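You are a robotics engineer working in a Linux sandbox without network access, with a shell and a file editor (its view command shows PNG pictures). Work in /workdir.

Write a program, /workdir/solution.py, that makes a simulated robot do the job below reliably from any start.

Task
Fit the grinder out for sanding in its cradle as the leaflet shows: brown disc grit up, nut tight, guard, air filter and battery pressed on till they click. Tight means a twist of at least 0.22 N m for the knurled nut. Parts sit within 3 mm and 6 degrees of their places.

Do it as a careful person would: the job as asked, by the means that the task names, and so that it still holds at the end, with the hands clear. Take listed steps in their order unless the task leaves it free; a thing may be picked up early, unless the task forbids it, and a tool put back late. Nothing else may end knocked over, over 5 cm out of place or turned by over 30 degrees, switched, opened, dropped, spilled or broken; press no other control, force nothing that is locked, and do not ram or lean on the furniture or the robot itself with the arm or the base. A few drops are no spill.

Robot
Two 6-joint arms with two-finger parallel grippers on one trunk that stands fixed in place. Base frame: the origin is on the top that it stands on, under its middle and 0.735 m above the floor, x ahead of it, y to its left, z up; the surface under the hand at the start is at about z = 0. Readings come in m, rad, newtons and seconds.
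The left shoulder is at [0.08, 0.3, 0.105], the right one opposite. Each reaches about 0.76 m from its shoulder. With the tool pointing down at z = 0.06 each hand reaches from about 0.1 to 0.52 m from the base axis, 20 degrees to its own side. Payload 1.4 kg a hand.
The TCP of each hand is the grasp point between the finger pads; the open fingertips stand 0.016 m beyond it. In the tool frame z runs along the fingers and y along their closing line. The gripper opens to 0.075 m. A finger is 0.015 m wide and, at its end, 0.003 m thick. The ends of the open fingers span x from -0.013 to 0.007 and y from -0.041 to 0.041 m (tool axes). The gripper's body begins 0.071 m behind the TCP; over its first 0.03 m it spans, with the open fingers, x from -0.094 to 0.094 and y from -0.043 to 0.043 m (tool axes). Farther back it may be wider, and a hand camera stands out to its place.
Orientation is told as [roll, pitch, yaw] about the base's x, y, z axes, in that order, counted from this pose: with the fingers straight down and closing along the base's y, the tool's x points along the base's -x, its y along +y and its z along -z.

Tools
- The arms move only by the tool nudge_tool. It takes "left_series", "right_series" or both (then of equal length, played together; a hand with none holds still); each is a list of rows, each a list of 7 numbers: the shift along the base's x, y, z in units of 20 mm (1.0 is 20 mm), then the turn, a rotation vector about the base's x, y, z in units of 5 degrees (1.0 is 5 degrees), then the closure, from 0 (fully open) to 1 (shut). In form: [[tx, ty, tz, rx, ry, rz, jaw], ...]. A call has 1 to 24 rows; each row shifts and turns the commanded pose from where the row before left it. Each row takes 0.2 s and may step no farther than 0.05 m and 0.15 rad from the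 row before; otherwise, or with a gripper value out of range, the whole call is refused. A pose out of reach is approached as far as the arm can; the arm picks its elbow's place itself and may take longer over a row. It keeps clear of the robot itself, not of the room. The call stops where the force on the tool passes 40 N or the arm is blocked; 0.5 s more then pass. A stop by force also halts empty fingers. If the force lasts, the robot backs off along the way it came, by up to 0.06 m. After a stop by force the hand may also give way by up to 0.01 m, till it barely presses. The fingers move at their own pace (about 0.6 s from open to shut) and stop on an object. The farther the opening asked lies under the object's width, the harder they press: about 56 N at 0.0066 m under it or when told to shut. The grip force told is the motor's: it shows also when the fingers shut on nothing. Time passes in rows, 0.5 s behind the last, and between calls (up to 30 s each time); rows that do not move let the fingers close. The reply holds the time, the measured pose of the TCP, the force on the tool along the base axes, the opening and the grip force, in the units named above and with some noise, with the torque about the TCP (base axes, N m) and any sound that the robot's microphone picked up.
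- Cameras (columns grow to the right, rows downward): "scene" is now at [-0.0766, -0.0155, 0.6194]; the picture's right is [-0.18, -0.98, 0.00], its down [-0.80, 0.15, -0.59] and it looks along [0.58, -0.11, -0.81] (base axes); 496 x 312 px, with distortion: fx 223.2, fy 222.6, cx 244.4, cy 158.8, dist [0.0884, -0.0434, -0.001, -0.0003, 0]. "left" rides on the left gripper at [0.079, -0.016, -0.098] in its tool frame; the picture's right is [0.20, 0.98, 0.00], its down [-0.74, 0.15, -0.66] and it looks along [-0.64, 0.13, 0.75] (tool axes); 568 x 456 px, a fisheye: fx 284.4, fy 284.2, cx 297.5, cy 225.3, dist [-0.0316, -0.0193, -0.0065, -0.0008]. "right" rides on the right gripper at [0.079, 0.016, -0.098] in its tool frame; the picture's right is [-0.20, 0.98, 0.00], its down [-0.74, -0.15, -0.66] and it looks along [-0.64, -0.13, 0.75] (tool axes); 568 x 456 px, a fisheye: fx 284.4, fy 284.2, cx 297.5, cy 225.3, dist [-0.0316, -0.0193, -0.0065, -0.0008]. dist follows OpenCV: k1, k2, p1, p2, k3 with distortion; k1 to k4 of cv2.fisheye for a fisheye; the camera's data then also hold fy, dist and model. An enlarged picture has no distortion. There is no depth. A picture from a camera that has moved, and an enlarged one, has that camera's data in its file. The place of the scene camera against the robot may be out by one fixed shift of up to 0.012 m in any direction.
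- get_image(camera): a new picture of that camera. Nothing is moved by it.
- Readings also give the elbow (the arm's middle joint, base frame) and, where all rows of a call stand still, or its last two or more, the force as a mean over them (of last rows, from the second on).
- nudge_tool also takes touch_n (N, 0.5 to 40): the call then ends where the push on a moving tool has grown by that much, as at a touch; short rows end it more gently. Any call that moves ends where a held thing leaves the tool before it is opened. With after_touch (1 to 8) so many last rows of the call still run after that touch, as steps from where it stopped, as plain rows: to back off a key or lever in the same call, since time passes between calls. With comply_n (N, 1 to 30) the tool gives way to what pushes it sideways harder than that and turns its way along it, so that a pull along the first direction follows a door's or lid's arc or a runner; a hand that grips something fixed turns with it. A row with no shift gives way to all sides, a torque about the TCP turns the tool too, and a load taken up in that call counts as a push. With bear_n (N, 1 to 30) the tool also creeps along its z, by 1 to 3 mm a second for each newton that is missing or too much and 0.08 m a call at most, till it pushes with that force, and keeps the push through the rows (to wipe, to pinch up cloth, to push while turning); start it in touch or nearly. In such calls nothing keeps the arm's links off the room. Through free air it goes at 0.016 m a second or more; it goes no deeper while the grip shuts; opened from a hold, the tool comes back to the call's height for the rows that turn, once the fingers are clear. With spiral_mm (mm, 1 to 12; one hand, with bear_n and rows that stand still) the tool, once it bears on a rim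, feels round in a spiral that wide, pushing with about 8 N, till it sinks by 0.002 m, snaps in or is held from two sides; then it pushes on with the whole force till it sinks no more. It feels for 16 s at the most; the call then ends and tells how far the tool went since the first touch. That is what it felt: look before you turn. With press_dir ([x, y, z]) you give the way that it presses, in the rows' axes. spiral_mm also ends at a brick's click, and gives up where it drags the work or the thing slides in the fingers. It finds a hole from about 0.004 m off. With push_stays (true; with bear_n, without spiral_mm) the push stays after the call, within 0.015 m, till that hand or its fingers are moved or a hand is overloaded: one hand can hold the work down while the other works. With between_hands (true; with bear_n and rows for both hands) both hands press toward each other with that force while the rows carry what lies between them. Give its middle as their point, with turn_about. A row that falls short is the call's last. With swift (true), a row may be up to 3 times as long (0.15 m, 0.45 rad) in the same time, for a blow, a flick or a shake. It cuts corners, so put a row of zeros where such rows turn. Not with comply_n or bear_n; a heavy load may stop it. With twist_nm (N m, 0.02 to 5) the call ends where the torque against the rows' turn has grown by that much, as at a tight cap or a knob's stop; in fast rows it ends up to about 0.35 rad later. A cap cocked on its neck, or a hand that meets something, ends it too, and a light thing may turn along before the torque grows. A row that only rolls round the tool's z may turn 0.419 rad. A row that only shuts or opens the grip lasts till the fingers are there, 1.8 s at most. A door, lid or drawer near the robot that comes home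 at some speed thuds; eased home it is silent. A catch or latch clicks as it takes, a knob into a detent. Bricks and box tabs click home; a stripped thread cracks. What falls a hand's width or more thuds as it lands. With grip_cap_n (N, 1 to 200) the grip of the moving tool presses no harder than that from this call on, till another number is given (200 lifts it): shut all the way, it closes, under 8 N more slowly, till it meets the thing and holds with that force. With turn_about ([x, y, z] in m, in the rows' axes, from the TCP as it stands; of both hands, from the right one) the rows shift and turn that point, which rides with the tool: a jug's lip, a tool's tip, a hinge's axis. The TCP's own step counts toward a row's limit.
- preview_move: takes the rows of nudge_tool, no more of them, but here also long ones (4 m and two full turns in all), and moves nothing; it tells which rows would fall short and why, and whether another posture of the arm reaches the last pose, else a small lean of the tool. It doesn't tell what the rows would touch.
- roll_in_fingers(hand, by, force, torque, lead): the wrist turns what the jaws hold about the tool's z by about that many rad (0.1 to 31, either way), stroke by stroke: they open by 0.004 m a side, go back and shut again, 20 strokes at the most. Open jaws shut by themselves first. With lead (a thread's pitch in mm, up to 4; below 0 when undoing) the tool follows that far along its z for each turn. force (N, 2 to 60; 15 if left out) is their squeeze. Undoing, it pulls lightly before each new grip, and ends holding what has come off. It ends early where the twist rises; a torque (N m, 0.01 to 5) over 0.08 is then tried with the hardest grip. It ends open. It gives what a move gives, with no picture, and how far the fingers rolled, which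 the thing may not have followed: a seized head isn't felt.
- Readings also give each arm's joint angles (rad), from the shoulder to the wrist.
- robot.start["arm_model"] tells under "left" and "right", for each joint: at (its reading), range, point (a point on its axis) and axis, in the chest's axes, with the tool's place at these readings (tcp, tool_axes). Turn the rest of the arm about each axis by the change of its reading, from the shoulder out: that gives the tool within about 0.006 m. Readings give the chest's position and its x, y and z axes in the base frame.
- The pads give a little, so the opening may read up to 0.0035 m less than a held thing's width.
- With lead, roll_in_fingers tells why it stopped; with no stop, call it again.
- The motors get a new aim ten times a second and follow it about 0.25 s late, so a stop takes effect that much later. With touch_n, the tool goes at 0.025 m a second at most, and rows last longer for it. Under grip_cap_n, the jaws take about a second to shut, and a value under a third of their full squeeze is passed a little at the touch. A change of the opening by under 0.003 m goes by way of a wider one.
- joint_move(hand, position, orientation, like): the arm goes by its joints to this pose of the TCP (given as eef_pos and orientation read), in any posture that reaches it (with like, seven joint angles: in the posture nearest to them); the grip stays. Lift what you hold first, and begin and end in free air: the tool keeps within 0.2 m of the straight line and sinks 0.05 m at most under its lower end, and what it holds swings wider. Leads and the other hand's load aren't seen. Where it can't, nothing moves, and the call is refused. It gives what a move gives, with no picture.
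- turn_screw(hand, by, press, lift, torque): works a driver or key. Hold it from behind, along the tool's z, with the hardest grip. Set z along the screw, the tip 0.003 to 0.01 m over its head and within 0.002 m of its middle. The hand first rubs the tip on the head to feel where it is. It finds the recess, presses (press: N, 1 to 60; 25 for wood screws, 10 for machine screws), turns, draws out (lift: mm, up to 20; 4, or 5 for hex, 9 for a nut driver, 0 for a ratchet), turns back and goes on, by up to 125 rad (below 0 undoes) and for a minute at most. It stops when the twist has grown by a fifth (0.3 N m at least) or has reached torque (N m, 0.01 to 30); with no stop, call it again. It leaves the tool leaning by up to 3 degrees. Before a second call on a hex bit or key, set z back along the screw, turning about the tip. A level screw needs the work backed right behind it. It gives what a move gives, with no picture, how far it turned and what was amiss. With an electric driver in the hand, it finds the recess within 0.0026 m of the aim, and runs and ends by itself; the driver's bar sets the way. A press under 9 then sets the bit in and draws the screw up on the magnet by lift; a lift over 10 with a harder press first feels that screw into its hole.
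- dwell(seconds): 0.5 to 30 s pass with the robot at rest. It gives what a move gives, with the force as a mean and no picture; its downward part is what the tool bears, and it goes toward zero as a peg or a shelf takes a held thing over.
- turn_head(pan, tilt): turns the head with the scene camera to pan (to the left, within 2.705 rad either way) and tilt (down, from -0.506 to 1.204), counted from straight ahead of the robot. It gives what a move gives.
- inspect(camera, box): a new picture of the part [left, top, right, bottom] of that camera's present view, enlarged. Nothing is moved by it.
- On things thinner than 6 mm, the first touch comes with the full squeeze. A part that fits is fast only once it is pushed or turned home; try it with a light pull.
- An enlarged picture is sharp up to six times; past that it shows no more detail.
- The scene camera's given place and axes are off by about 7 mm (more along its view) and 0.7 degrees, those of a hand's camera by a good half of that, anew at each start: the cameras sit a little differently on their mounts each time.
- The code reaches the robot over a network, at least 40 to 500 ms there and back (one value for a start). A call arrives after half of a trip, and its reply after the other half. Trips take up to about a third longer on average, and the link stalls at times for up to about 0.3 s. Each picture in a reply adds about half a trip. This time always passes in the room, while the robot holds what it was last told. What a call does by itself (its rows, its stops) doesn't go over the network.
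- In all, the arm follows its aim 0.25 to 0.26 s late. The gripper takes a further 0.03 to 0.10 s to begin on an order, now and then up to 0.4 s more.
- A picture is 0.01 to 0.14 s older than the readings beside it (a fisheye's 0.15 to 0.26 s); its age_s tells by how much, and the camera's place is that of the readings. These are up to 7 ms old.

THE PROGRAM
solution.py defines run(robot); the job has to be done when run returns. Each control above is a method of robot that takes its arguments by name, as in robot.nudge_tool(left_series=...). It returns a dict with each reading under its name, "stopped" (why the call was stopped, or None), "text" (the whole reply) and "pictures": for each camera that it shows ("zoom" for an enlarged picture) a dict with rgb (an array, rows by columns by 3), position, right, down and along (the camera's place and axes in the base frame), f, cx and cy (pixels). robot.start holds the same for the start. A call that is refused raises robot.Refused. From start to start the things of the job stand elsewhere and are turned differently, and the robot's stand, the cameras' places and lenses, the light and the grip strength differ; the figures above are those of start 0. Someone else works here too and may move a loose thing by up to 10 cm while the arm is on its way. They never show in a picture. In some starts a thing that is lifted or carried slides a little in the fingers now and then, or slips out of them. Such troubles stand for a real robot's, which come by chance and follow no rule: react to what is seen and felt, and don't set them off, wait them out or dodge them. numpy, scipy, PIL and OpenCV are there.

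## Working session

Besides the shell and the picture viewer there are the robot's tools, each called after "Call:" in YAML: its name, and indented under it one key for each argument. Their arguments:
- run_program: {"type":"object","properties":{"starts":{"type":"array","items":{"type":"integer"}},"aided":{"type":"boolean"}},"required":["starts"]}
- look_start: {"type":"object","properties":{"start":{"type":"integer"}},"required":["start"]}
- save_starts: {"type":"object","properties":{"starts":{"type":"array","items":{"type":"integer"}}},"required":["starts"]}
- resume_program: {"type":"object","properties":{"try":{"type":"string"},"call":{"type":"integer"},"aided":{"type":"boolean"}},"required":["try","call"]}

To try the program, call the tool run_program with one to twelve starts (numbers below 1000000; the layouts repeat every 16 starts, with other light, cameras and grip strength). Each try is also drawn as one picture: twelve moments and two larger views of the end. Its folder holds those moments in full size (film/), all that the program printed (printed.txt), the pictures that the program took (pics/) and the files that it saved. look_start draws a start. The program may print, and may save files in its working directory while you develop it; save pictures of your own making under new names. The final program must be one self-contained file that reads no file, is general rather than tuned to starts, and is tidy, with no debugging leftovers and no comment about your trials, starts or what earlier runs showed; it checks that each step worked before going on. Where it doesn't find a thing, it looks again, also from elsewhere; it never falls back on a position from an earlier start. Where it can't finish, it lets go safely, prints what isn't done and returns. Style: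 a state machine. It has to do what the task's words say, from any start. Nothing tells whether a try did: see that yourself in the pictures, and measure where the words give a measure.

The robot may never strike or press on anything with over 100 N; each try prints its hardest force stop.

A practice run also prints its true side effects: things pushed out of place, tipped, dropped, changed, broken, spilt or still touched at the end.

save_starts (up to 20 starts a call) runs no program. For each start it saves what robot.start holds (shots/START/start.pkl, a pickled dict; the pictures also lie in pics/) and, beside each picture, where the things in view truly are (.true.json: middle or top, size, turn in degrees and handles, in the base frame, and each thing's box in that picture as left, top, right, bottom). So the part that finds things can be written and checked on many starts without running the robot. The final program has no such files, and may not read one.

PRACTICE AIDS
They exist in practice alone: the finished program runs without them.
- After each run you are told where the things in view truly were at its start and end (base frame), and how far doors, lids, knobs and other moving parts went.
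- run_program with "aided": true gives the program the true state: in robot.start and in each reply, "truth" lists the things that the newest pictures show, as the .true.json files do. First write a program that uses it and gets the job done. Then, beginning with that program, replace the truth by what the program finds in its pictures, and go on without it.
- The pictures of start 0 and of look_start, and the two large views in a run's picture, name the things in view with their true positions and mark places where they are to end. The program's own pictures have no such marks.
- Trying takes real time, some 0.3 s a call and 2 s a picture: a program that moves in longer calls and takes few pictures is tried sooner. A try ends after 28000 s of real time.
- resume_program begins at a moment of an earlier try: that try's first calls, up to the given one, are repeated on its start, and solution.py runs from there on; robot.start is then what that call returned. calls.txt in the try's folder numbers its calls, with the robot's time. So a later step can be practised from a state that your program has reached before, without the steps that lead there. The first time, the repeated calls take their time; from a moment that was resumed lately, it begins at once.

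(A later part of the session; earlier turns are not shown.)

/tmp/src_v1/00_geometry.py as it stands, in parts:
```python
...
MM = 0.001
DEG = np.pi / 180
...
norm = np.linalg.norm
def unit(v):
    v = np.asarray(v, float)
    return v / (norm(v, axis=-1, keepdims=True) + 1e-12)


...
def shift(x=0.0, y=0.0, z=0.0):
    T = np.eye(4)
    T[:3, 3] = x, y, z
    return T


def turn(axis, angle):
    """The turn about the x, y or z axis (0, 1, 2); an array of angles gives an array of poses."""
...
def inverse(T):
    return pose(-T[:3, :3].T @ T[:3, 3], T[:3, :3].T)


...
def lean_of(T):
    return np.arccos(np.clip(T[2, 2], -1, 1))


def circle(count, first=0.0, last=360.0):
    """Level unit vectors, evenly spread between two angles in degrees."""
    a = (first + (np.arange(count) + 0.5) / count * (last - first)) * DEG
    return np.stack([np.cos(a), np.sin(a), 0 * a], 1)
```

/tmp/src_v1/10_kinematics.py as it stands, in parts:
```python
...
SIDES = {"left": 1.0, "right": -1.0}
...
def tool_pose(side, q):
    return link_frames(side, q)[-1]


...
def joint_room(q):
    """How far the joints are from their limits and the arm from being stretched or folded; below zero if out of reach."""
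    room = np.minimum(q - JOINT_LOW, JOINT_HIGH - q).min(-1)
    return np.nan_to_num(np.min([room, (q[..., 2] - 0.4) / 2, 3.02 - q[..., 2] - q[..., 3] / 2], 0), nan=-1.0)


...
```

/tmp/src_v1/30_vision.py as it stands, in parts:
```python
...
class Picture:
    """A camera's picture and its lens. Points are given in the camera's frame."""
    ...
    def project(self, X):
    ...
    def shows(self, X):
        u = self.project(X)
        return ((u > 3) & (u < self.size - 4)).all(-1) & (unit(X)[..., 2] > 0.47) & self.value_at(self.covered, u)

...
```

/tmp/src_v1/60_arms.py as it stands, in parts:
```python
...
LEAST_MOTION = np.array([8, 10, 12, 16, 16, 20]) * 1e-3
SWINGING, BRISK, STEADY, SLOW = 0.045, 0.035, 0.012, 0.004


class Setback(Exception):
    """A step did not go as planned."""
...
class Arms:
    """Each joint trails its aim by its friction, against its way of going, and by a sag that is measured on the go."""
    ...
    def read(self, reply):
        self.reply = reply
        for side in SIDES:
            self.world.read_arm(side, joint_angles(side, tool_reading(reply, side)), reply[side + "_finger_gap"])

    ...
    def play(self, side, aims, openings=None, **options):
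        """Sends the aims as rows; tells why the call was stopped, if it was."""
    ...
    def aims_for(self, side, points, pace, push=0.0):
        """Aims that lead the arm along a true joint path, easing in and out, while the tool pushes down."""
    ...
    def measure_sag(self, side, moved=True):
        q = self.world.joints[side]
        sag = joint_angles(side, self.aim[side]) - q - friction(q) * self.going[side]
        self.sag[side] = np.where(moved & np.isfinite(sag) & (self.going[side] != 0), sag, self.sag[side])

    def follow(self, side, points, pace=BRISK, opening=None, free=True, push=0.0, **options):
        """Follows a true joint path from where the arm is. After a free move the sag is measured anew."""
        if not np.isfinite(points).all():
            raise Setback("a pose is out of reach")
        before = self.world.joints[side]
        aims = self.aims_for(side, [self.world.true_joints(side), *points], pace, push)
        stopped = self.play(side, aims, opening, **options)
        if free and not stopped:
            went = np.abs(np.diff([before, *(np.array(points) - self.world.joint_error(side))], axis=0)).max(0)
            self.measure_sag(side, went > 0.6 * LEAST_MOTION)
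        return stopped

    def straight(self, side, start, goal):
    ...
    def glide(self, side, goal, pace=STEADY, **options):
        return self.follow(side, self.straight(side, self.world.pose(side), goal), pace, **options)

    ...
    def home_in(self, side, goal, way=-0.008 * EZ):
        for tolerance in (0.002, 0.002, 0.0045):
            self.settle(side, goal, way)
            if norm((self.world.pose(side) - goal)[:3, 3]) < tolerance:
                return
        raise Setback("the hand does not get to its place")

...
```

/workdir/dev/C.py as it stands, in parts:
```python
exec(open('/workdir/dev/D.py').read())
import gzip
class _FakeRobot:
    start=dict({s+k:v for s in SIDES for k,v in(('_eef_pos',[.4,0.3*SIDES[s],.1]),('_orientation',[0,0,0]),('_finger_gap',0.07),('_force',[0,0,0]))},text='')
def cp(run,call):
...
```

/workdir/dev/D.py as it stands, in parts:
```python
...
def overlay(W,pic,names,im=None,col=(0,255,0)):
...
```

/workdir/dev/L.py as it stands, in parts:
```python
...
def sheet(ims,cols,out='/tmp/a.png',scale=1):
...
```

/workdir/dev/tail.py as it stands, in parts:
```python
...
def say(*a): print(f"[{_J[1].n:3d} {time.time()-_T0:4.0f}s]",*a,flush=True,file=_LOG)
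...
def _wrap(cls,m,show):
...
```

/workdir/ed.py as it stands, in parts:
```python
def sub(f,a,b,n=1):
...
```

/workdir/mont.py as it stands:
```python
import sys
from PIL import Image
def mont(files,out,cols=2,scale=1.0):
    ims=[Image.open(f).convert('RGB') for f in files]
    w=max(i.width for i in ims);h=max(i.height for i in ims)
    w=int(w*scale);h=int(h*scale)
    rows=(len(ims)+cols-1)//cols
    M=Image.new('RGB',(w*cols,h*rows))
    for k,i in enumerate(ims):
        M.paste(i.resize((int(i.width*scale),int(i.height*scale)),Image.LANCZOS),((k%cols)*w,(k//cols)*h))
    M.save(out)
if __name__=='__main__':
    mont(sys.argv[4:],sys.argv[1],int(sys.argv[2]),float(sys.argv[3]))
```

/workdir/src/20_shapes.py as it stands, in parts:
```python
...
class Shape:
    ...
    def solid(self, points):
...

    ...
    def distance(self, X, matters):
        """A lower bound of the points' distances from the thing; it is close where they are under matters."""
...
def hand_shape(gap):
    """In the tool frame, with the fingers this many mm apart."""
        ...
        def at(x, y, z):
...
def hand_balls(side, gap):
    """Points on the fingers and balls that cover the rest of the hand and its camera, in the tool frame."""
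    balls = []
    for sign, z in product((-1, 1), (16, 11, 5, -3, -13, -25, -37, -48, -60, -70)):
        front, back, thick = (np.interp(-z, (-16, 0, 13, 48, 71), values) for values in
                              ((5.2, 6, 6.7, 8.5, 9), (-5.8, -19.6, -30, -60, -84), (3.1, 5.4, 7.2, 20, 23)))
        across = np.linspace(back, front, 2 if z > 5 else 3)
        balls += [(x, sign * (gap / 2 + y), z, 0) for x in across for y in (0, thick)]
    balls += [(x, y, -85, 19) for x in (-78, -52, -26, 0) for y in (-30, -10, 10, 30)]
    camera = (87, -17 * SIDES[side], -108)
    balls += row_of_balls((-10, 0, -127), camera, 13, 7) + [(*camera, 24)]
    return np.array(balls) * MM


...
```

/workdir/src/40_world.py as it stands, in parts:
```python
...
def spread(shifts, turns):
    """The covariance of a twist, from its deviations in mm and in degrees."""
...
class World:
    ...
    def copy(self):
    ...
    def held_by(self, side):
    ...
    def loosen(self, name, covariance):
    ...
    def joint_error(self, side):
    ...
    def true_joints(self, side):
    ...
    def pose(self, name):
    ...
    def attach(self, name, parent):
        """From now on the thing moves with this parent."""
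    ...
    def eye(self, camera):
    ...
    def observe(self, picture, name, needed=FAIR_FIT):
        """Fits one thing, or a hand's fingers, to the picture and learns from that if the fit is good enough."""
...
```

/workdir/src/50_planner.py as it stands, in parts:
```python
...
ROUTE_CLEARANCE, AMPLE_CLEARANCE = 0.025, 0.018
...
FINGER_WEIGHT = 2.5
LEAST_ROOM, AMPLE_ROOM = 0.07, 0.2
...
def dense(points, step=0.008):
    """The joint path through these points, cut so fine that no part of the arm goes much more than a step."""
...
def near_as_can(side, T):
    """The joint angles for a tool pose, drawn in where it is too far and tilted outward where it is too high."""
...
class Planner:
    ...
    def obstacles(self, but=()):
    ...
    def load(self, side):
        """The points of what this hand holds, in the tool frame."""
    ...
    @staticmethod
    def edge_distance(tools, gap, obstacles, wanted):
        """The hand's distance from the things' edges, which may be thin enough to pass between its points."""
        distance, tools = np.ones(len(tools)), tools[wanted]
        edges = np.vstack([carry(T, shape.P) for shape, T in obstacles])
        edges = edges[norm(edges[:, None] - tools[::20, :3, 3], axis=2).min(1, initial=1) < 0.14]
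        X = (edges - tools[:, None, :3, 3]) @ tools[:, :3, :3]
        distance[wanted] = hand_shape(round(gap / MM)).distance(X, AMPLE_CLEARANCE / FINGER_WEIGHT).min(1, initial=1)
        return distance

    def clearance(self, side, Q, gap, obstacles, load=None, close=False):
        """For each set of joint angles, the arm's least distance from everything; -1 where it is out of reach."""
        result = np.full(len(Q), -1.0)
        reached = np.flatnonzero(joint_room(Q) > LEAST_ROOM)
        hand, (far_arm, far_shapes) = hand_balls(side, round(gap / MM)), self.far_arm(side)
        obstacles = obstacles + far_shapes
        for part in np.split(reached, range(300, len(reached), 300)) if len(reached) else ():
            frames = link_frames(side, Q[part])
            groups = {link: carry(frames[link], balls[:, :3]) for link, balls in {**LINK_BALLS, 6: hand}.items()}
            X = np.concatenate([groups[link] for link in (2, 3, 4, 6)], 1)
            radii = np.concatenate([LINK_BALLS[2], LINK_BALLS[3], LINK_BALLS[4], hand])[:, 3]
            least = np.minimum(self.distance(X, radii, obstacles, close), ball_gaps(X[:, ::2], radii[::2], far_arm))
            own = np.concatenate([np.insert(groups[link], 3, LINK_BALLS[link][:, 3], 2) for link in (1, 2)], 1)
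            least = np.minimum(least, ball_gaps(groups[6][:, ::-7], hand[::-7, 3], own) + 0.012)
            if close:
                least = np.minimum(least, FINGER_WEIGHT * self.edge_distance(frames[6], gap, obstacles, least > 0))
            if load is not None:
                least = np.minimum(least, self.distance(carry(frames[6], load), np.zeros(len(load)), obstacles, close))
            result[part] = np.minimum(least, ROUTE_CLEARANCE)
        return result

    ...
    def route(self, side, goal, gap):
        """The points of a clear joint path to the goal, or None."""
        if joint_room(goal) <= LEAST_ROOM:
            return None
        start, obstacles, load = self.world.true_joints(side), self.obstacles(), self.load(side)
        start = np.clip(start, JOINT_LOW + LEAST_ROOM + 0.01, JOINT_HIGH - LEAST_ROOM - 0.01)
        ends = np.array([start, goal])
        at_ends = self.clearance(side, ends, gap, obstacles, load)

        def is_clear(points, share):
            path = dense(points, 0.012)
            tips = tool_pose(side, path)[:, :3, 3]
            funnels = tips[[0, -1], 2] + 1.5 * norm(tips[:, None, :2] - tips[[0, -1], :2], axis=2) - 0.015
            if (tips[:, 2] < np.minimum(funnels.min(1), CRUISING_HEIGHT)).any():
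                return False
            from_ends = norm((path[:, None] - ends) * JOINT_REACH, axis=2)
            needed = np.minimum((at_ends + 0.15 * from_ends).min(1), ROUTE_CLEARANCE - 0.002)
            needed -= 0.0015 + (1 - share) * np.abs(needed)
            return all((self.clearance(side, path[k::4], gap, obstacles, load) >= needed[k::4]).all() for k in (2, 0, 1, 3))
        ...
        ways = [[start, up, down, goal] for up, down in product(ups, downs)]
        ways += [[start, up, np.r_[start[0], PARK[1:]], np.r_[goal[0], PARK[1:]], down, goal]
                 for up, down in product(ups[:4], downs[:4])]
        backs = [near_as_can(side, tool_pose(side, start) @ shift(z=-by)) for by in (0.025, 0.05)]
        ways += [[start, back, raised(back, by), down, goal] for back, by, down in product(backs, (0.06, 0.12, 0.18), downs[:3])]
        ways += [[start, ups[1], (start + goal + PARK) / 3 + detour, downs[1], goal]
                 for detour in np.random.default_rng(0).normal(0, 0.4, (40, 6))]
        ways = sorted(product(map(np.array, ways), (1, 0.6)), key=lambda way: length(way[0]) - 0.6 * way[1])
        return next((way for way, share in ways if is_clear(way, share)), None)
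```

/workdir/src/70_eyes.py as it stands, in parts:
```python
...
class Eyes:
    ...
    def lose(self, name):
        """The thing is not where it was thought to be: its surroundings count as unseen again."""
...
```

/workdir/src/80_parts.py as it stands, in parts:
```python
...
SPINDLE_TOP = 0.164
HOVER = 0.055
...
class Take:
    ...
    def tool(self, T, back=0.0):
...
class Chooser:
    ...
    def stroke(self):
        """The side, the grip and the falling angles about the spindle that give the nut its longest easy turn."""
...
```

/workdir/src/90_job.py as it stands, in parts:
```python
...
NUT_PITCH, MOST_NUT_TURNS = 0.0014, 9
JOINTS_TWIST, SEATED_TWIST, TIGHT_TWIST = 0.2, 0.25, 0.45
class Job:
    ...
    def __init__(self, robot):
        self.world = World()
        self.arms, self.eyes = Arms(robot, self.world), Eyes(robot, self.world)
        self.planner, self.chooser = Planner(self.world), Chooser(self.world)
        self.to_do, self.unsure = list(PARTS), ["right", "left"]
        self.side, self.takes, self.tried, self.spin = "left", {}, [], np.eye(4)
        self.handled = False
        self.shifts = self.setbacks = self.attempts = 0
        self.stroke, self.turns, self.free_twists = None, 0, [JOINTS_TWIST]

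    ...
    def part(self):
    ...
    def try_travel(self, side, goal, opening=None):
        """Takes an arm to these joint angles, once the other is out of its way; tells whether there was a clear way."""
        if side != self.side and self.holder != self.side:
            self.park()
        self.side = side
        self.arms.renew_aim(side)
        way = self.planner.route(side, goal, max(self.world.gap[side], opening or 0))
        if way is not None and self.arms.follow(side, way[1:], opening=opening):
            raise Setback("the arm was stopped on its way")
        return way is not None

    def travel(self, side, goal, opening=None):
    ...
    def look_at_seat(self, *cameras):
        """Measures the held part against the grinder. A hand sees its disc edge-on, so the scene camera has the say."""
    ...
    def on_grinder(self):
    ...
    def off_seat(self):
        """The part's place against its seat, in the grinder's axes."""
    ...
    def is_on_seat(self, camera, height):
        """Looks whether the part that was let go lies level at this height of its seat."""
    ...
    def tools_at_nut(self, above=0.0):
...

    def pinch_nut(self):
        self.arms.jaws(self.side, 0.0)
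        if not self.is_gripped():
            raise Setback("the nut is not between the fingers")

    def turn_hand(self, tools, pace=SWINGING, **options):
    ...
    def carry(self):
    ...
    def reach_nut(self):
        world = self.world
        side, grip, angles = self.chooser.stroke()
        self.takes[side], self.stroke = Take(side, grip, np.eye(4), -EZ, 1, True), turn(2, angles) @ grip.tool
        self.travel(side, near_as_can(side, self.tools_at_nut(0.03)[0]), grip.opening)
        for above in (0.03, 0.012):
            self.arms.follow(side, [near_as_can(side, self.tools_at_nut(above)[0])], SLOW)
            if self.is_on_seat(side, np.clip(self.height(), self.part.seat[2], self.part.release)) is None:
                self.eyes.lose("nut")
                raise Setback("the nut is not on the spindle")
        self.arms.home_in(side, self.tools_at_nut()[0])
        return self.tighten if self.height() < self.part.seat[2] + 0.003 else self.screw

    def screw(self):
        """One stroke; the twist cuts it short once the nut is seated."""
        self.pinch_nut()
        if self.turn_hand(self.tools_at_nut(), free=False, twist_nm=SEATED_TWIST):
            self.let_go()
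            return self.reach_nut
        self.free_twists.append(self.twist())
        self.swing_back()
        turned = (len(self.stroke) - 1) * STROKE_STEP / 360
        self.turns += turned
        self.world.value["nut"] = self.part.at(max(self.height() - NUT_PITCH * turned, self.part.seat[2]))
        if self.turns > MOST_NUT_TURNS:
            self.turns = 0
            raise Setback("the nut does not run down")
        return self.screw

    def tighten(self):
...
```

```bash
cd /workdir && cat > /tmp/t.py <<'E'
exec(open('/workdir/dev/C.py').read())
np.set_printoptions(precision=1,suppress=True)
J=cp('037_start55',88); W=J.world; t=J.take; T=W.pose('flange')
look=near_as_can(t.side,shift(z=0.02)@t.tool(T,HOVER)); g=W.shapes['grinder']
for nm,H in (('is',W.pose('left')),('look',tool_pose('left',look))):
    X=carry(inverse(H)@W.pose('grinder'),g.samples if g.samples.ndim==2 else g.P); d=hand_shape(0).distance(X,1.0); k=d.argmin(); print(nm,d[k]*1000,X[k]*1000,carry(H,X[k][None])*1000,len(g.P),len(g.samples))
J=cp('037_start55',85); W=J.world
way=J.planner.route('left',look,0.0536); P=dense(way,0.012); print(len(way))
for q in P[-16:]:
    H=tool_pose('left',q); X=carry(inverse(H)@W.pose('grinder'),g.samples); print(H[:3,3]*1000,J.planner.clearance('left',q[None],0.0536,J.planner.obstacles())*1000,hand_shape(0).distance(X,1.0).min()*1000)
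Fs=[]
for f in glob.glob('/workdir/runs/037_start*/log.pkl'):
    for n,k,d in pickle.load(open(f,'rb')):
        for s in SIDES:
            if n=='nudge_tool' and len(k.get(s+'_series',[]))>5: Fs.append((norm(d[s+'_force']),f[-17:-8],d['clock']))
Fs.sort(); print(np.percentile([f[0] for f in Fs],[50,90,99,99.5]),[(round(a),b[-2:],round(c)) for a,b,c in Fs[-25:]])
E
python3 /tmp/t.py; sed -n 1,95p src/20_shapes.py; grep -n "def hand_shape" -A22 src/20_shapes.py
```

```text
# ---------------------------------------------------------------------------------------------------------------------
# Shapes: edges for the cameras, convex solids for occlusion and clearance. The builders' measures are in mm.
# ---------------------------------------------------------------------------------------------------------------------

CREASE, OUTLINE, MARK, ROUND = range(4)


class Shape:
    """An edge sample holds its place, its direction, the normals of the two faces at it, a radius and a kind."""

    def __init__(self, step=3.0):
        self.step, self.samples, self.solids, self.patches = step, [], [], []

    def _edge(self, P, direction, first, second, radius, kind):
        if second is None:
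            second, kind = first, MARK
        columns = (P * MM, unit(direction), unit(first), unit(second), [radius * MM], [kind])
        self.samples.append(np.hstack([np.broadcast_to(c, (len(P), np.shape(c)[-1])) for c in columns]))

    def line(self, A, B, first, second=None, radius=0.0, kind=CREASE):
        A, B = np.array(A, float), np.array(B, float)
        count = max(2, round(norm(B - A) / self.step))
        self._edge(A + (np.arange(count)[:, None] + 0.5) / count * (B - A), B - A, first, second, radius, kind)

    def arc(self, R, z, first, second=None, radius=0.0, kind=CREASE, span=(0, 360), at=(0, 0, 0), axes=np.eye(3)):
        """An arc about the third axis; its faces' normals are given as (outward, along the axis)."""
        count = round(max(R / self.step, 3) * (span[1] - span[0]) * DEG)
        out, up = circle(count, *span) @ axes, axes[2]
        normals = [n and n[0] * out + n[1] * up for n in (first, second)]
        self._edge(at + R * out + z * up, np.cross(up, out), *normals, radius, kind)

    def rod(self, A, B, R, side=(0, 0, 0)):
        """The two outlines of a cylinder, or the one toward the given side."""
        self.line(A, B, side, side, R, ROUND)
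        self.line(B, A, side, side, R, ROUND)

    def solid(self, points):
        self.solids.append(np.array(points, float) * MM)

    def drum(self, *levels, at=(0, 0, 0)):
        """A round solid through the given (radius, height) pairs."""
        self.solid(np.vstack([at + R * circle(16 if R > 10 else 8) + z * EZ for R, z in levels]))

    def block(self, low, high):
        self.solid(list(product(*zip(low, high))))

    def box(self, corner, opposite, radius=0.0, kind=CREASE, skip=()):
        """A block and its edges, but for those of the faces in skip, given as (axis, 0 or 1)."""
        low, high = np.minimum(corner, opposite) * 1.0, np.maximum(corner, opposite) * 1.0
        ends, axes = np.array([low + radius, high - radius]), np.eye(3)
        for k, a, b in product(range(3), (0, 1), (0, 1)):
            i, j = (k + 1) % 3, (k + 2) % 3
            if (i, a) not in skip and (j, b) not in skip:
                A, B = ends.copy()
                A[i] = B[i] = ends[a, i]
                A[j] = B[j] = ends[b, j]
                self.line(A, B, axes[i] * (2 * a - 1), axes[j] * (2 * b - 1), radius, kind)
        self.block(low + 0.3 * radius, high - 0.3 * radius)

    def patch(self, colour, points, facing=(0, 0, 0)):
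        """Points at which a picture of the thing shows this colour, if it is taken from the side that they face."""
        self.patches.append((colour, np.array(points, float) * MM, np.array(facing)))

    def finish(self, is_round=False):
        self.is_round = is_round
        A = np.vstack(self.samples or [np.zeros((0, 14))])
        self.P, self.direction, self.first, self.second = np.split(A[:, :12], 4, axis=1)
        self.radius, self.kind = A[:, 12:13], A[:, 13]
        faces = [np.unique(ConvexHull(points).equations.round(6), axis=0) for points in self.solids]
        self.planes, self.starts = np.vstack(faces), np.cumsum([0] + [len(f) for f in faces[:-1]])
        corners = np.vstack(self.solids)
        self.low, self.high = corners.min(0), corners.max(0)
        self.middle, self.reach = (self.low + self.high) / 2, norm(self.high - self.low) / 2
        points = np.vstack([corners, self.P])
        self.skin = points[np.unique((points / 0.008).round(), axis=0, return_index=True)[1]]
        return self

    def with_part(self, part, T):
        """This shape together with another that is fixed on it at pose T."""
        whole, A = Shape(), np.vstack(part.samples)
        A[:, :12] = np.hstack([carry(T, part.P), *(v @ T[:3, :3].T for v in (part.direction, part.first, part.second))])
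        whole.samples, whole.solids = [*self.samples, A], self.solids + [carry(T, points) for points in part.solids]
        whole.patches = self.patches + [(colour, carry(T, points), T[:3, :3] @ facing) for colour, points, facing in part.patches]
        return whole.finish()

    def contour(self, eye):
        """The edges as seen from the eye: points, outward normals, whether they face it, whether they are outline."""
        sight = unit(self.P - eye)
        a, b = (self.first * sight).sum(1), (self.second * sight).sum(1)
        mean, normal = unit(self.first + self.second), unit(np.cross(self.direction, sight))
        rounded, outward = self.kind == ROUND, (normal * mean).sum(1) >= 0
        outline = rounded | (a * b < 0)
        grazed = unit(normal - sight * self.radius / norm(self.P - eye, axis=1, keepdims=True))
        normal = np.where(rounded[:, None], grazed, np.where(outward[:, None], normal, -normal))
        facing = np.where(rounded, outward, outline | ((np.maximum(a, b) < -0.12) & (self.kind != OUTLINE)))
298:def hand_shape(gap):
299-    """In the tool frame, with the fingers this many mm apart."""
300-    s, outlines = Shape(2.5), ((5.2, 3.1, 16), (6.7, 7.2, -13), (8.5, 19.9, -47.5))
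301-    back = ((-5.8, 0.6, 16), (-19.6, 0.6, 0), (-57.6, 2.3, -48))
302-    for sign in (-1, 1):
303-        def at(x, y, z):
304-            return np.array([x, sign * (gap / 2 + y), z])
305-
306-        inward, front = -sign * EY, [at(*p) for p in outlines]
307-        s.line(at(5.2, 0.6, 15), at(8.1, 0.6, -40), EX, inward, kind=OUTLINE)
308-        s.line(at(5.2, 0.6, 16), at(*back[0]), EZ, inward, kind=OUTLINE)
309-        s.line(at(5.2, 1.1, 16), at(5.2, 2.6, 16), EZ, EX, kind=OUTLINE)
310-        for k, (A, B) in enumerate(zip(front, front[1:])):
311-            s.line(A, B, EX, sign * np.cross(A - B, EX), kind=OUTLINE)
312-            s.line(at(*back[k]), at(*back[k + 1]), inward, EZ - 1.2 * EX, kind=OUTLINE)
313-        s.solid([at(x, y, z) for z, xs, thick in ((16, (-5.8, 5.2), 3.1), (0, (-19.6, 6), 5.4), (-13, (-30, 6.7), 7.2))
314-                 for x in xs for y in (0.4, thick)])
315-        s.solid([at(x, y, z) for z, xs, thick in ((-13, (-30, 6.7), 7.2), (-48, (-58, 8.5), 20), (-71, (-80, 9), 23))
316-                 for x in xs for y in (0.4, thick)])
317-    s.block((-94, -45, -101), (12, 45, -68))
318-    return s.finish()
319-
320-Traceback (most recent call last):
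  File "/tmp/t.py", line 6, in <module>
    X=carry(inverse(H)@W.pose('grinder'),g.samples if g.samples.ndim==2 else g.P); d=hand_shape(0).distance(X,1.0); k=d.argmin(); print(nm,d[k]*1000,X[k]*1000,carry(H,X[k][None])*1000,len(g.P),len(g.samples))
                                                      ^^^^^^^^^^^^^^
AttributeError: 'list' object has no attribute 'ndim'
```

```bash
cd /workdir && sed -i 's/g.samples if g.samples.ndim==2 else g.P/g.P/; s/@W.pose(.grinder.),g.samples)/@W.pose("grinder"),g.P)/' /tmp/t.py && python3 /tmp/t.py; python3 mont.py /tmp/a.png 2 1.5 runs/037_start55/film/06_278s.png runs/037_start55/film/07_367s.png
```

```text
is 12.280487542889178 [-77.5  15.9 -49.3] [[305.8  88.6 159.2]] 1790 121
look 10.682319948160698 [-54.9  55.7 -58.5] [[305.5  90.2 127.7]] 1790 121
5
[347.6 173.2 170.1] [22.9] 33.12105028127688
[344.7 173.6 165.1] [23.6] 30.088513336221627
[341.9 174.1 160.1] [16.8] 26.699855456503848
[339.  174.7 155.3] [19.2] 22.96627562482231
[336.1 175.4 150.6] [12.6] 18.89986608420022
[333.2 176.1 146. ] [11.4] 14.629204716550326
[330.2 177.  141.4] [7.2] 13.524735190567325
[327.3 177.9 137. ] [8.5] 14.201850449885734
[324.4 178.9 132.7] [3.7] 11.160905385522252
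[321.4 179.9 128.5] [3.2] 9.535422311625602
[318.5 181.1 124.5] [4.] 10.517053353535623
[318.7 180.8 118.4] [3.7] 10.211803027065779
[318.8 180.7 112.3] [3.6] 10.041945238910596
[318.8 180.7 106.3] [2.7] 10.004943079354769
[318.7 180.8 100.4] [-1.] 10.098172726339769
[318.5 181.1  94.5] [-3.1] 10.318925302157083
[ 6.2  8.6 11.4 13.1] [(12, '57', 350), (12, '57', 374), (12, '63', 156), (12, '66', 392), (12, '55', 946), (12, '58', 277), (12, '65', 66), (12, '58', 265), (13, '58', 294), (13, '58', 282), (13, '66', 362), (13, '63', 787), (13, '58', 270), (13, '65', 70), (13, '66', 815), (13, '62', 903), (14, '58', 259), (14, '58', 273), (14, '57', 100), (14, '57', 121), (14, '56', 101), (15, '61', 261), (16, '61', 478), (23, '55', 361), (28, '55', 317)]
```

View /tmp/a.png

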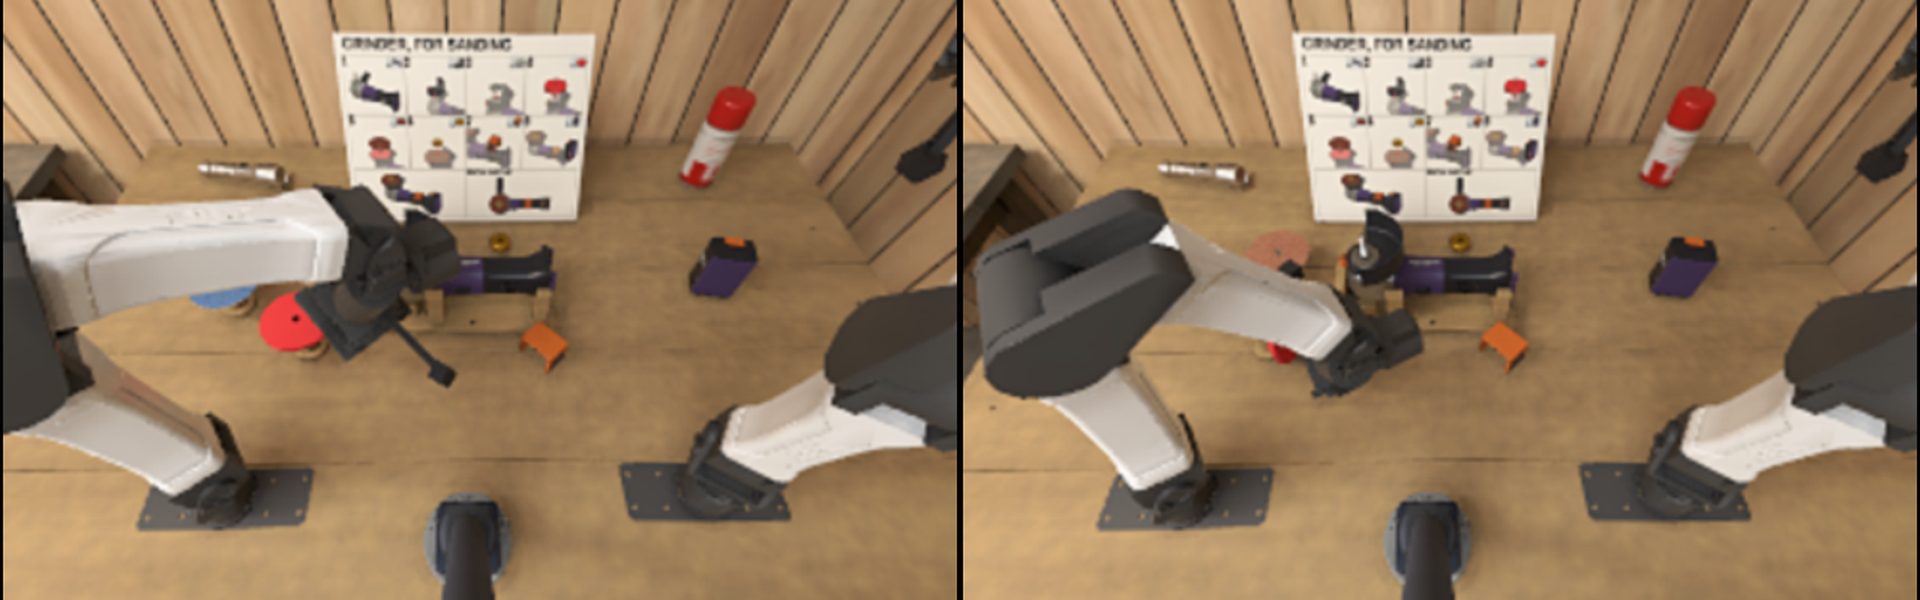

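```bash
cd /workdir && cat > /tmp/t.py <<'E'
exec(open('/workdir/dev/C.py').read())
np.set_printoptions(precision=1,suppress=True)
best=[]
for s in (56,57,59,61,62,63,64):
    run=f'037_start{s}'; L=pickle.load(open(f'/workdir/runs/{run}/log.pkl','rb'))
    for f in sorted(glob.glob(f'/workdir/runs/{run}/cp/*.gz')):
        c=int(f[-6:-3])
        if c<len(L) and L[c][0]=='inspect' and L[c][1]['camera']=='scene':
            J=cp(run,c); W=J.world; H=W.pose(J.side); P=Picture('scene',L[c][2]['pictures']['zoom']); E=inverse(W.eye('scene'))@H
            X=carry(E,np.array([[-0.07,0,-0.05]]))
            if P.shows(X)[0]: best.append((abs(unit(X[0])@E[:3,1]),run,c,E,P,W.gap[J.side]))
best.sort(key=lambda b:-b[0]); ims=[]
for a,run,c,E,P,gap in best[:6]:
    im=cv2.convertScaleAbs(P.rgb,alpha=2.2); sh=hand_shape(round(gap/MM))
    for pts in sh.solids:
        u=P.project(carry(E,pts)); cv2.polylines(im,[cv2.convexHull(u.astype(np.int32))],True,(0,255,0),1)
    for sg in (-1,1): cv2.circle(im,tuple(P.project(carry(E,np.array([[-0.0775,sg*(0.016+gap/2),-0.0493]])))[0].astype(int)),3,(255,0,255),-1)
    ims.append(im); print(a,run,c,im.shape)
sheet(ims,3)
E
python3 /tmp/t.py; grep -n "def sheet" -A8 dev/L.py
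```

```text
0.7132743174568437 037_start61 551 (312, 496, 3)
0.7110591657635501 037_start56 490 (312, 496, 3)
0.7096210245734541 037_start57 156 (312, 496, 3)
0.7077668340549226 037_start62 172 (312, 496, 3)
0.700166416301278 037_start61 62 (312, 496, 3)
0.6933071867380647 037_start57 357 (312, 496, 3)
5:def sheet(ims,cols,out='/tmp/a.png',scale=1):
6-    h=max(i.shape[0] for i in ims);w=max(i.shape[1] for i in ims);r=(len(ims)+cols-1)//cols
7-    M=np.zeros((h*r,w*cols,3),np.uint8)
8-    for k,i in enumerate(ims): M[k//cols*h:k//cols*h+i.shape[0],k%cols*w:k%cols*w+i.shape[1]]=i
9-    if scale!=1: M=cv2.resize(M,None,fx=scale,fy=scale,interpolation=cv2.INTER_AREA)
10-    cv2.imwrite(out,M[...,::-1])
```

View /tmp/a.png

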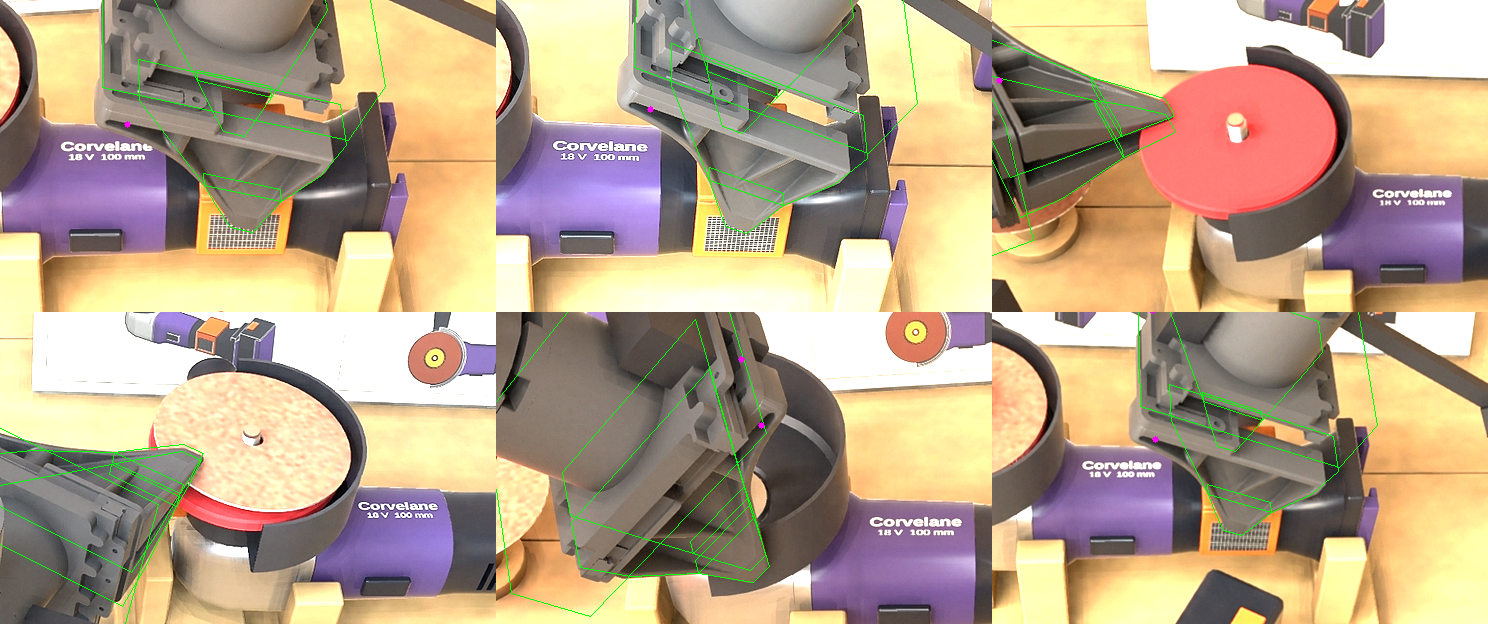

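```bash
cd /workdir && cat > /tmp/e.py <<'E'
from ed import sub
sub('20_shapes.py','''((-13, (-30, 6.7), 7.2), (-48, (-58, 8.5), 20), (-71, (-80, 9), 23))
                 for x in xs for y in (0.4, thick)])
''','''((-13, (-30, 6.7), 7.2), (-48, (-58, 8.5), 20))
                 for x in xs for y in (0.4, thick)])
        s.solid([at(x, y, z) for x, z, thick in ((-50, -37, 3), (-82, -48, 3), (-50, -48, 12)) for y in (0.4, thick)])
        s.solid([at(x, y, z) for x, y, z in product((-91, 9), (0.4, 21), (-48, -70))])
''')
sub('20_shapes.py','''        front, back, thick = (np.interp(-z, (-16, 0, 13, 48, 71), values) for values in
                              ((5.2, 6, 6.7, 8.5, 9), (-5.8, -19.6, -30, -60, -84), (3.1, 5.4, 7.2, 20, 23)))
        across = np.linspace(back, front, 2 if z > 5 else 3)
''','''        front, back, thick = (np.interp(-z, (-16, 0, 13, 37, 48), values) for values in
                              ((5.2, 6, 6.7, 8, 9), (-5.8, -19.6, -30, -50, -91), (3.1, 5.4, 7.2, 16, 21)))
        across = np.linspace(back, front, 2 if z > 5 else 3 if z > -48 else 4)
''')
sub('20_shapes.py','(16, 11, 5, -3, -13, -25, -37, -48, -60, -70)','(16, 11, 5, -3, -13, -25, -37, -48, -62)')
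sub('50_planner.py','''    def edge_distance(tools, gap, obstacles, wanted):''','''    def edge_distance(tools, gap, obstacles, wanted, matters):''')
sub('50_planner.py','''distance(X, AMPLE_CLEARANCE / FINGER_WEIGHT).min(1, initial=1)''','''distance(X, matters).min(1, initial=1)''')
sub('50_planner.py','''            if close:
                least = np.minimum(least, FINGER_WEIGHT * self.edge_distance(frames[6], gap, obstacles, least > 0))
''','''            weight, wanted = (FINGER_WEIGHT, least > 0) if close else (1, (least > 0) & (least < ROUTE_CLEARANCE))
            if wanted.any():
                least = np.minimum(least, weight * self.edge_distance(frames[6], gap, obstacles, wanted, AMPLE_CLEARANCE / weight))
''')
sub('50_planner.py','''        if joint_room(goal) <= LEAST_ROOM:
            return None
        start,''','''        start,''')
sub('50_planner.py','''        at_ends = self.clearance(side, ends, gap, obstacles, load)
''','''        at_ends = self.clearance(side, ends, gap, obstacles, load)
        if at_ends[1] < 0.002:
            return None
''')
sub('50_planner.py','''        """The points of a clear joint path to the goal, or None."""''','''        """A clear joint path to the goal, or None."""''')
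sub('50_planner.py','''        return next((way for way, share in ways if is_clear(way, share)), None)
''','''        return next((dense(way) for way, share in ways if is_clear(way, share)), None)

    def legs(self, side, path, gap):
        """Cuts a path into its tight beginning, its roomy middle and its tight end."""
        roomy = np.flatnonzero(self.clearance(side, path, gap, self.obstacles(), self.load(side)) > AMPLE_CLEARANCE)
        first, last = roomy[[0, -1]] if len(roomy) > 4 else (0, 0)
        return np.split(path[1:], (first, len(path) if last == len(path) - 1 else max(first, last - 2)))
''')
sub('60_arms.py','''        """Follows a true joint path from where the arm is. After a free move the sag is measured anew."""''',
'''        """Follows a true joint path from where the arm is. After a free move the sag is measured anew,
        unless the arm has been held up: then it goes back the way it came."""''')
sub('60_arms.py','''        before = self.world.joints[side]
        aims = self.aims_for(side, [self.world.true_joints(side), *points], pace, push)
        stopped = self.play(side, aims, opening, **options)
        if free and not stopped:
            went = np.abs(np.diff([before, *(np.array(points) - self.world.joint_error(side))], axis=0)).max(0)
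            self.measure_sag(side, went > 0.6 * LEAST_MOTION)
        return stopped
''','''        points = np.array([self.world.true_joints(side), *points])
        aims = self.aims_for(side, points, pace, push)
        stopped = self.play(side, aims, opening, **options)
        if stopped or not free:
            return stopped
        miss = norm((self.world.pose(side) - tool_pose(side, points[-1]))[:3, 3])
        if miss > MOST_MISS or norm(self.reply[side + "_force"]) > MOST_FRICTION:
            self.play(side, self.aims_for(side, points[:-14:-1], STEADY))
            raise Setback("the arm met something")
        self.measure_sag(side, np.ptp(points, axis=0) > 0.6 * LEAST_MOTION)
        return None
''')
sub('60_arms.py','''SWINGING, BRISK, STEADY, SLOW = 0.045, 0.035, 0.012, 0.004
''','''SWINGING, BRISK, STEADY, SLOW = 0.045, 0.035, 0.012, 0.004
MOST_MISS, MOST_FRICTION = 0.05, 20
''')
sub('90_job.py','''        way = self.planner.route(side, goal, max(self.world.gap[side], opening or 0))
        if way is not None and self.arms.follow(side, way[1:], opening=opening):
            raise Setback("the arm was stopped on its way")
        return way is not None
''','''        gap = self.world.gap[side] if opening is None else opening
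        path = self.planner.route(side, goal, gap)
        if path is None:
            return False
        legs = self.planner.legs(side, path, gap)
        for leg, pace, jaws in zip(legs, (STEADY, BRISK, STEADY), (None, opening, opening)):
            if len(leg) and self.arms.follow(side, leg, pace, jaws):
                raise Setback("the arm was stopped on its way")
        return True
''')
# the nut
sub('90_job.py','''    def pinch_nut(self):''','''    def is_threaded(self):
        """Looks whether the nut stands straight on the spindle, and as high as its turns should have left it."""
        height = max(self.part.release - NUT_PITCH * self.turns, self.part.seat[2])
        if self.is_on_seat(self.side, height) is None:
            self.eyes.lose("nut")
            raise Setback("the nut is not on the spindle")
        return self.caught or (lean_of(self.on_grinder()) < 2.5 * DEG and norm(self.off_seat()[:2]) < 0.0012
                               and self.height() > height - 0.004 and self.turns < MOST_NUT_TURNS)

    def pinch_nut(self):''')
sub('90_job.py','''        world = self.world
        side, grip, angles = self.chooser.stroke()''','''        side, grip, angles = self.chooser.stroke()''')
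sub('90_job.py','''            if self.is_on_seat(side, np.clip(self.height(), self.part.seat[2], self.part.release)) is None:
                self.eyes.lose("nut")
                raise Setback("the nut is not on the spindle")
        self.arms.home_in(side, self.tools_at_nut()[0])
        return self.tighten if self.height() < self.part.seat[2] + 0.003 else self.screw

    def screw(self):
        """One stroke; the twist cuts it short once the nut is seated."""
        self.pinch_nut()
        if self.turn_hand(self.tools_at_nut(), free=False, twist_nm=SEATED_TWIST):
''','''            threaded = self.is_threaded()
        self.arms.home_in(side, self.tools_at_nut()[0])
        return self.try_nut if not threaded else self.tighten if self.height() < self.part.seat[2] + 0.003 else self.screw

    def try_nut(self):
        """A light pull tells whether the nut has caught the thread. If it comes off, it is set on anew."""
        world, side = self.world, self.side
        self.pinch_nut()
        here, height = world.pose(side), self.height()
        world.attach("nut", side)
        world.loosen("nut", spread(1.5, 3))
        self.arms.glide(side, shift(z=SPINDLE_TOP + 0.008 - height) @ here, SLOW, free=False)
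        self.look_at_seat(side, "scene")
        if self.height() > height + 0.005:
            self.turns = 0
            raise Setback("the nut has not caught the thread")
        self.arms.glide(side, here, SLOW, free=False)
        self.caught = True
        return self.release

    def screw(self):
        """One stroke; once the joints' friction is taken up, a growing twist cuts it short."""
        self.pinch_nut()
        self.turn_hand(self.tools_at_nut()[:2], free=False)
        if self.turn_hand(self.tools_at_nut()[2:], free=False, twist_nm=SEATED_TWIST):
''')
sub('90_job.py','''        if self.turns > MOST_NUT_TURNS:
            self.turns = 0
            raise Setback("the nut does not run down")
        return self.screw
''','''        if self.turns > 2 * MOST_NUT_TURNS:
            self.turns, self.caught = 0, False
            raise Setback("the nut does not run down")
        return self.screw if 1 < self.turns < MOST_NUT_TURNS or self.is_threaded() else self.try_nut
''')
sub('90_job.py','''        self.stroke, self.turns, self.free_twists = None, 0, [JOINTS_TWIST]''','''        self.stroke, self.turns, self.caught, self.free_twists = None, 0, False, [JOINTS_TWIST]''')
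E
PYTHONPATH=. python3 /tmp/e.py; sed -n 95,125p src/20_shapes.py; grep -n "def nut_shape" -A22 src/20_shapes.py
```

```text
        facing = np.where(rounded, outward, outline | ((np.maximum(a, b) < -0.12) & (self.kind != OUTLINE)))
        facing &= np.abs((self.direction * sight).sum(1)) < 0.97
        return self.P + self.radius * np.where(outline[:, None], normal, mean), normal, facing, outline

    def hides(self, eye, X, slack=0.002):
        """Which of the points X lie behind this thing as seen from the eye."""
        length, sight = norm(X - eye, axis=1), unit(X - eye)
        hidden = norm(np.cross(sight, self.middle - eye), axis=1) < self.reach
        rate = sight[hidden] @ self.planes[:, :3].T
        rate[np.abs(rate) < 1e-9] = 1e-9
        way = -(self.planes[:, :3] @ eye + self.planes[:, 3]) / rate
        enter = np.maximum.reduceat(np.where(rate < 0, way, -9), self.starts, 1)
        leave = np.minimum.reduceat(np.where(rate > 0, way, 9), self.starts, 1)
        hidden[hidden] = ((enter < leave) & (leave > 0) & (enter < length[hidden, None] - slack)).any(1)
        return hidden

    def distance(self, X, matters):
        """A lower bound of the points' distances from the thing; it is close where they are under matters."""
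        distance = np.maximum(self.low - X, X - self.high).max(-1)
        near = distance < matters
        heights = X[near] @ self.planes[:, :3].T + self.planes[:, 3]
        distance[near] = np.maximum(distance[near], np.maximum.reduceat(heights, self.starts, 1).min(1))
        return distance


def lattice(*values):
    return list(product(*values))


def grinder_shape():
    """Origin under the spindle on the table, x toward the battery, y along the side handle."""
223:def nut_shape():
224-    s = Shape(2.0)
225-    s.arc(5.2, 14, (0, 1), (-1, 0))
226-    s.arc(5.2, 0, (0, -1), (-1, 0))
227-    s.arc(18.2, 14, (0, 1), (1, 1))
228-    s.arc(19.45, 11.5, (1, 1), (1, 0), kind=OUTLINE)
229-    s.arc(19.2, 2.9, (1, -1), (1, 0), kind=OUTLINE)
230-    s.arc(16.05, 0, (0, -1), (1, -0.6))
231-    s.rod((0, 0, 2.9), (0, 0, 11.5), 19.55)
232-    s.drum((16.3, 0), (19.5, 2.9), (19.5, 11.5), (18.3, 14))
233-    s.patch("gold", np.vstack([R * circle(12) + z * EZ for R, z in ((9, 14), (15, 14), (16, 6))]))
234-    return s.finish(is_round=True)
235-
236-
237-def pad_shape():
238-    s = Shape()
239-    s.arc(5, 18, (0, 1), (-1, 0))
240-    s.arc(49, 17.2, (0, 1), (1, 0), 0.8, OUTLINE)
241-    s.arc(49.8, 11.5, (0.2, -1), (1, 0))
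242-    s.rod((0, 0, 11.5), (0, 0, 17), 49.8)
243-    s.arc(17, 0, (0, -1), (1, -0.3))
244-    s.arc(18.8, 4.7, (0.2, -1), (1, -0.3))
245-    s.drum((18.8, 4.7), (50, 11.5), (50, 18))
```

```bash
cd /workdir && cat > /tmp/e.py <<'E'
from ed import sub
sub('90_job.py','''        return self.caught or (lean_of(self.on_grinder()) < 2.5 * DEG and norm(self.off_seat()[:2]) < 0.0012
                               and self.height() > height - 0.004 and self.turns < MOST_NUT_TURNS)
''','''        straight = lean_of(self.on_grinder()) < 2.5 * DEG and norm(self.off_seat()[:2]) < 0.0012
        return self.caught or (straight and self.height() > height - 0.004)
''')
sub('90_job.py','if self.turns > 2 * MOST_NUT_TURNS:','if self.turns > MOST_NUT_TURNS:')
sub('90_job.py','return self.screw if 1 < self.turns < MOST_NUT_TURNS or self.is_threaded() else self.try_nut','return self.screw if self.turns > 1 or self.is_threaded() else self.try_nut')
E
PYTHONPATH=. python3 /tmp/e.py; cat >> dev/tail.py <<'E'
_f0=Arms.follow
def _follow(s,side,points,pace=BRISK,*a,**k):
    try: return _f0(s,side,points,pace,*a,**k)
    finally:
        if np.isfinite(points).all():
            m=norm((s.world.pose(side)-tool_pose(side,np.array(points)[-1]))[:3,3])*1000
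            if m>10: say(f"  MISS {m:.0f} pace {pace} free {k.get('free',True)} held {s.world.held_by(side)} F {norm(s.reply[side+'_force']):.0f}")
Arms.follow=_follow
_wrap(Job,'is_threaded',lambda s,a,k,r: say('  threaded',r))
E
cat > /tmp/t.py <<'E'
exec(open('/workdir/dev/C.py').read())
np.set_printoptions(precision=1,suppress=True); ims=[]
FL=shift(z=0.014)@turn(0,np.pi)
for s in (56,57,58,59,60,61,62,63,64,65,66):
    run=f'037_start{s}'; L=pickle.load(open(f'/workdir/runs/{run}/log.pkl','rb')); o=f'{s}'
    for l in open(f'/workdir/runs/{run}/dev.txt'):
        if "== close_in ['nut" in l or "== lift ['nut" in l:
            c=int(l[1:].split()[0]); J=cp(run,c); k=c+1
            while L[k][0]=='nudge_tool': J.arms.read(L[k][2]); k+=1
            P=Picture(J.side,list(L[k][2]['pictures'].values())[0]); q=[]
            for F in (np.eye(4),FL):
                W=J.world.copy(); W.value['nut']=W.value['nut']@F
                for _ in range(2): W.loosen('nut',spread(2,5)); f=W.observe(P,'nut')
                q.append(f.quality); ims.append(cv2.resize(overlay(W,P,['nut']),(300,300)))
            o+=f" | {l.split('==')[1].split()[0]} {q[0]:.2f} {q[1]:.2f}"
    print(o,flush=True)
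sheet(ims[4:20],4)
E
python3 /tmp/t.py
```

```text
56 | close_in 0.57 0.49 | close_in 0.79 0.52 | lift 0.81 0.56
57 | close_in 0.16 0.16 | close_in 0.79 0.58 | lift 0.83 0.53
58 | close_in 0.00 0.00 | close_in 0.78 0.58 | lift 0.79 0.50
59 | close_in 0.76 0.59 | lift 0.79 0.49
60 | close_in 0.78 0.52 | lift 0.82 0.55
61 | close_in 0.79 0.53 | lift 0.81 0.62
62 | close_in 0.77 0.60 | lift 0.79 0.50
63 | close_in 0.77 0.60 | lift 0.81 0.50
64 | close_in 0.71 0.57 | close_in 0.76 0.57 | lift 0.80 0.51
65 | close_in 0.78 0.58 | lift 0.82 0.52
66 | close_in 0.80 0.59 | lift 0.83 0.54
```

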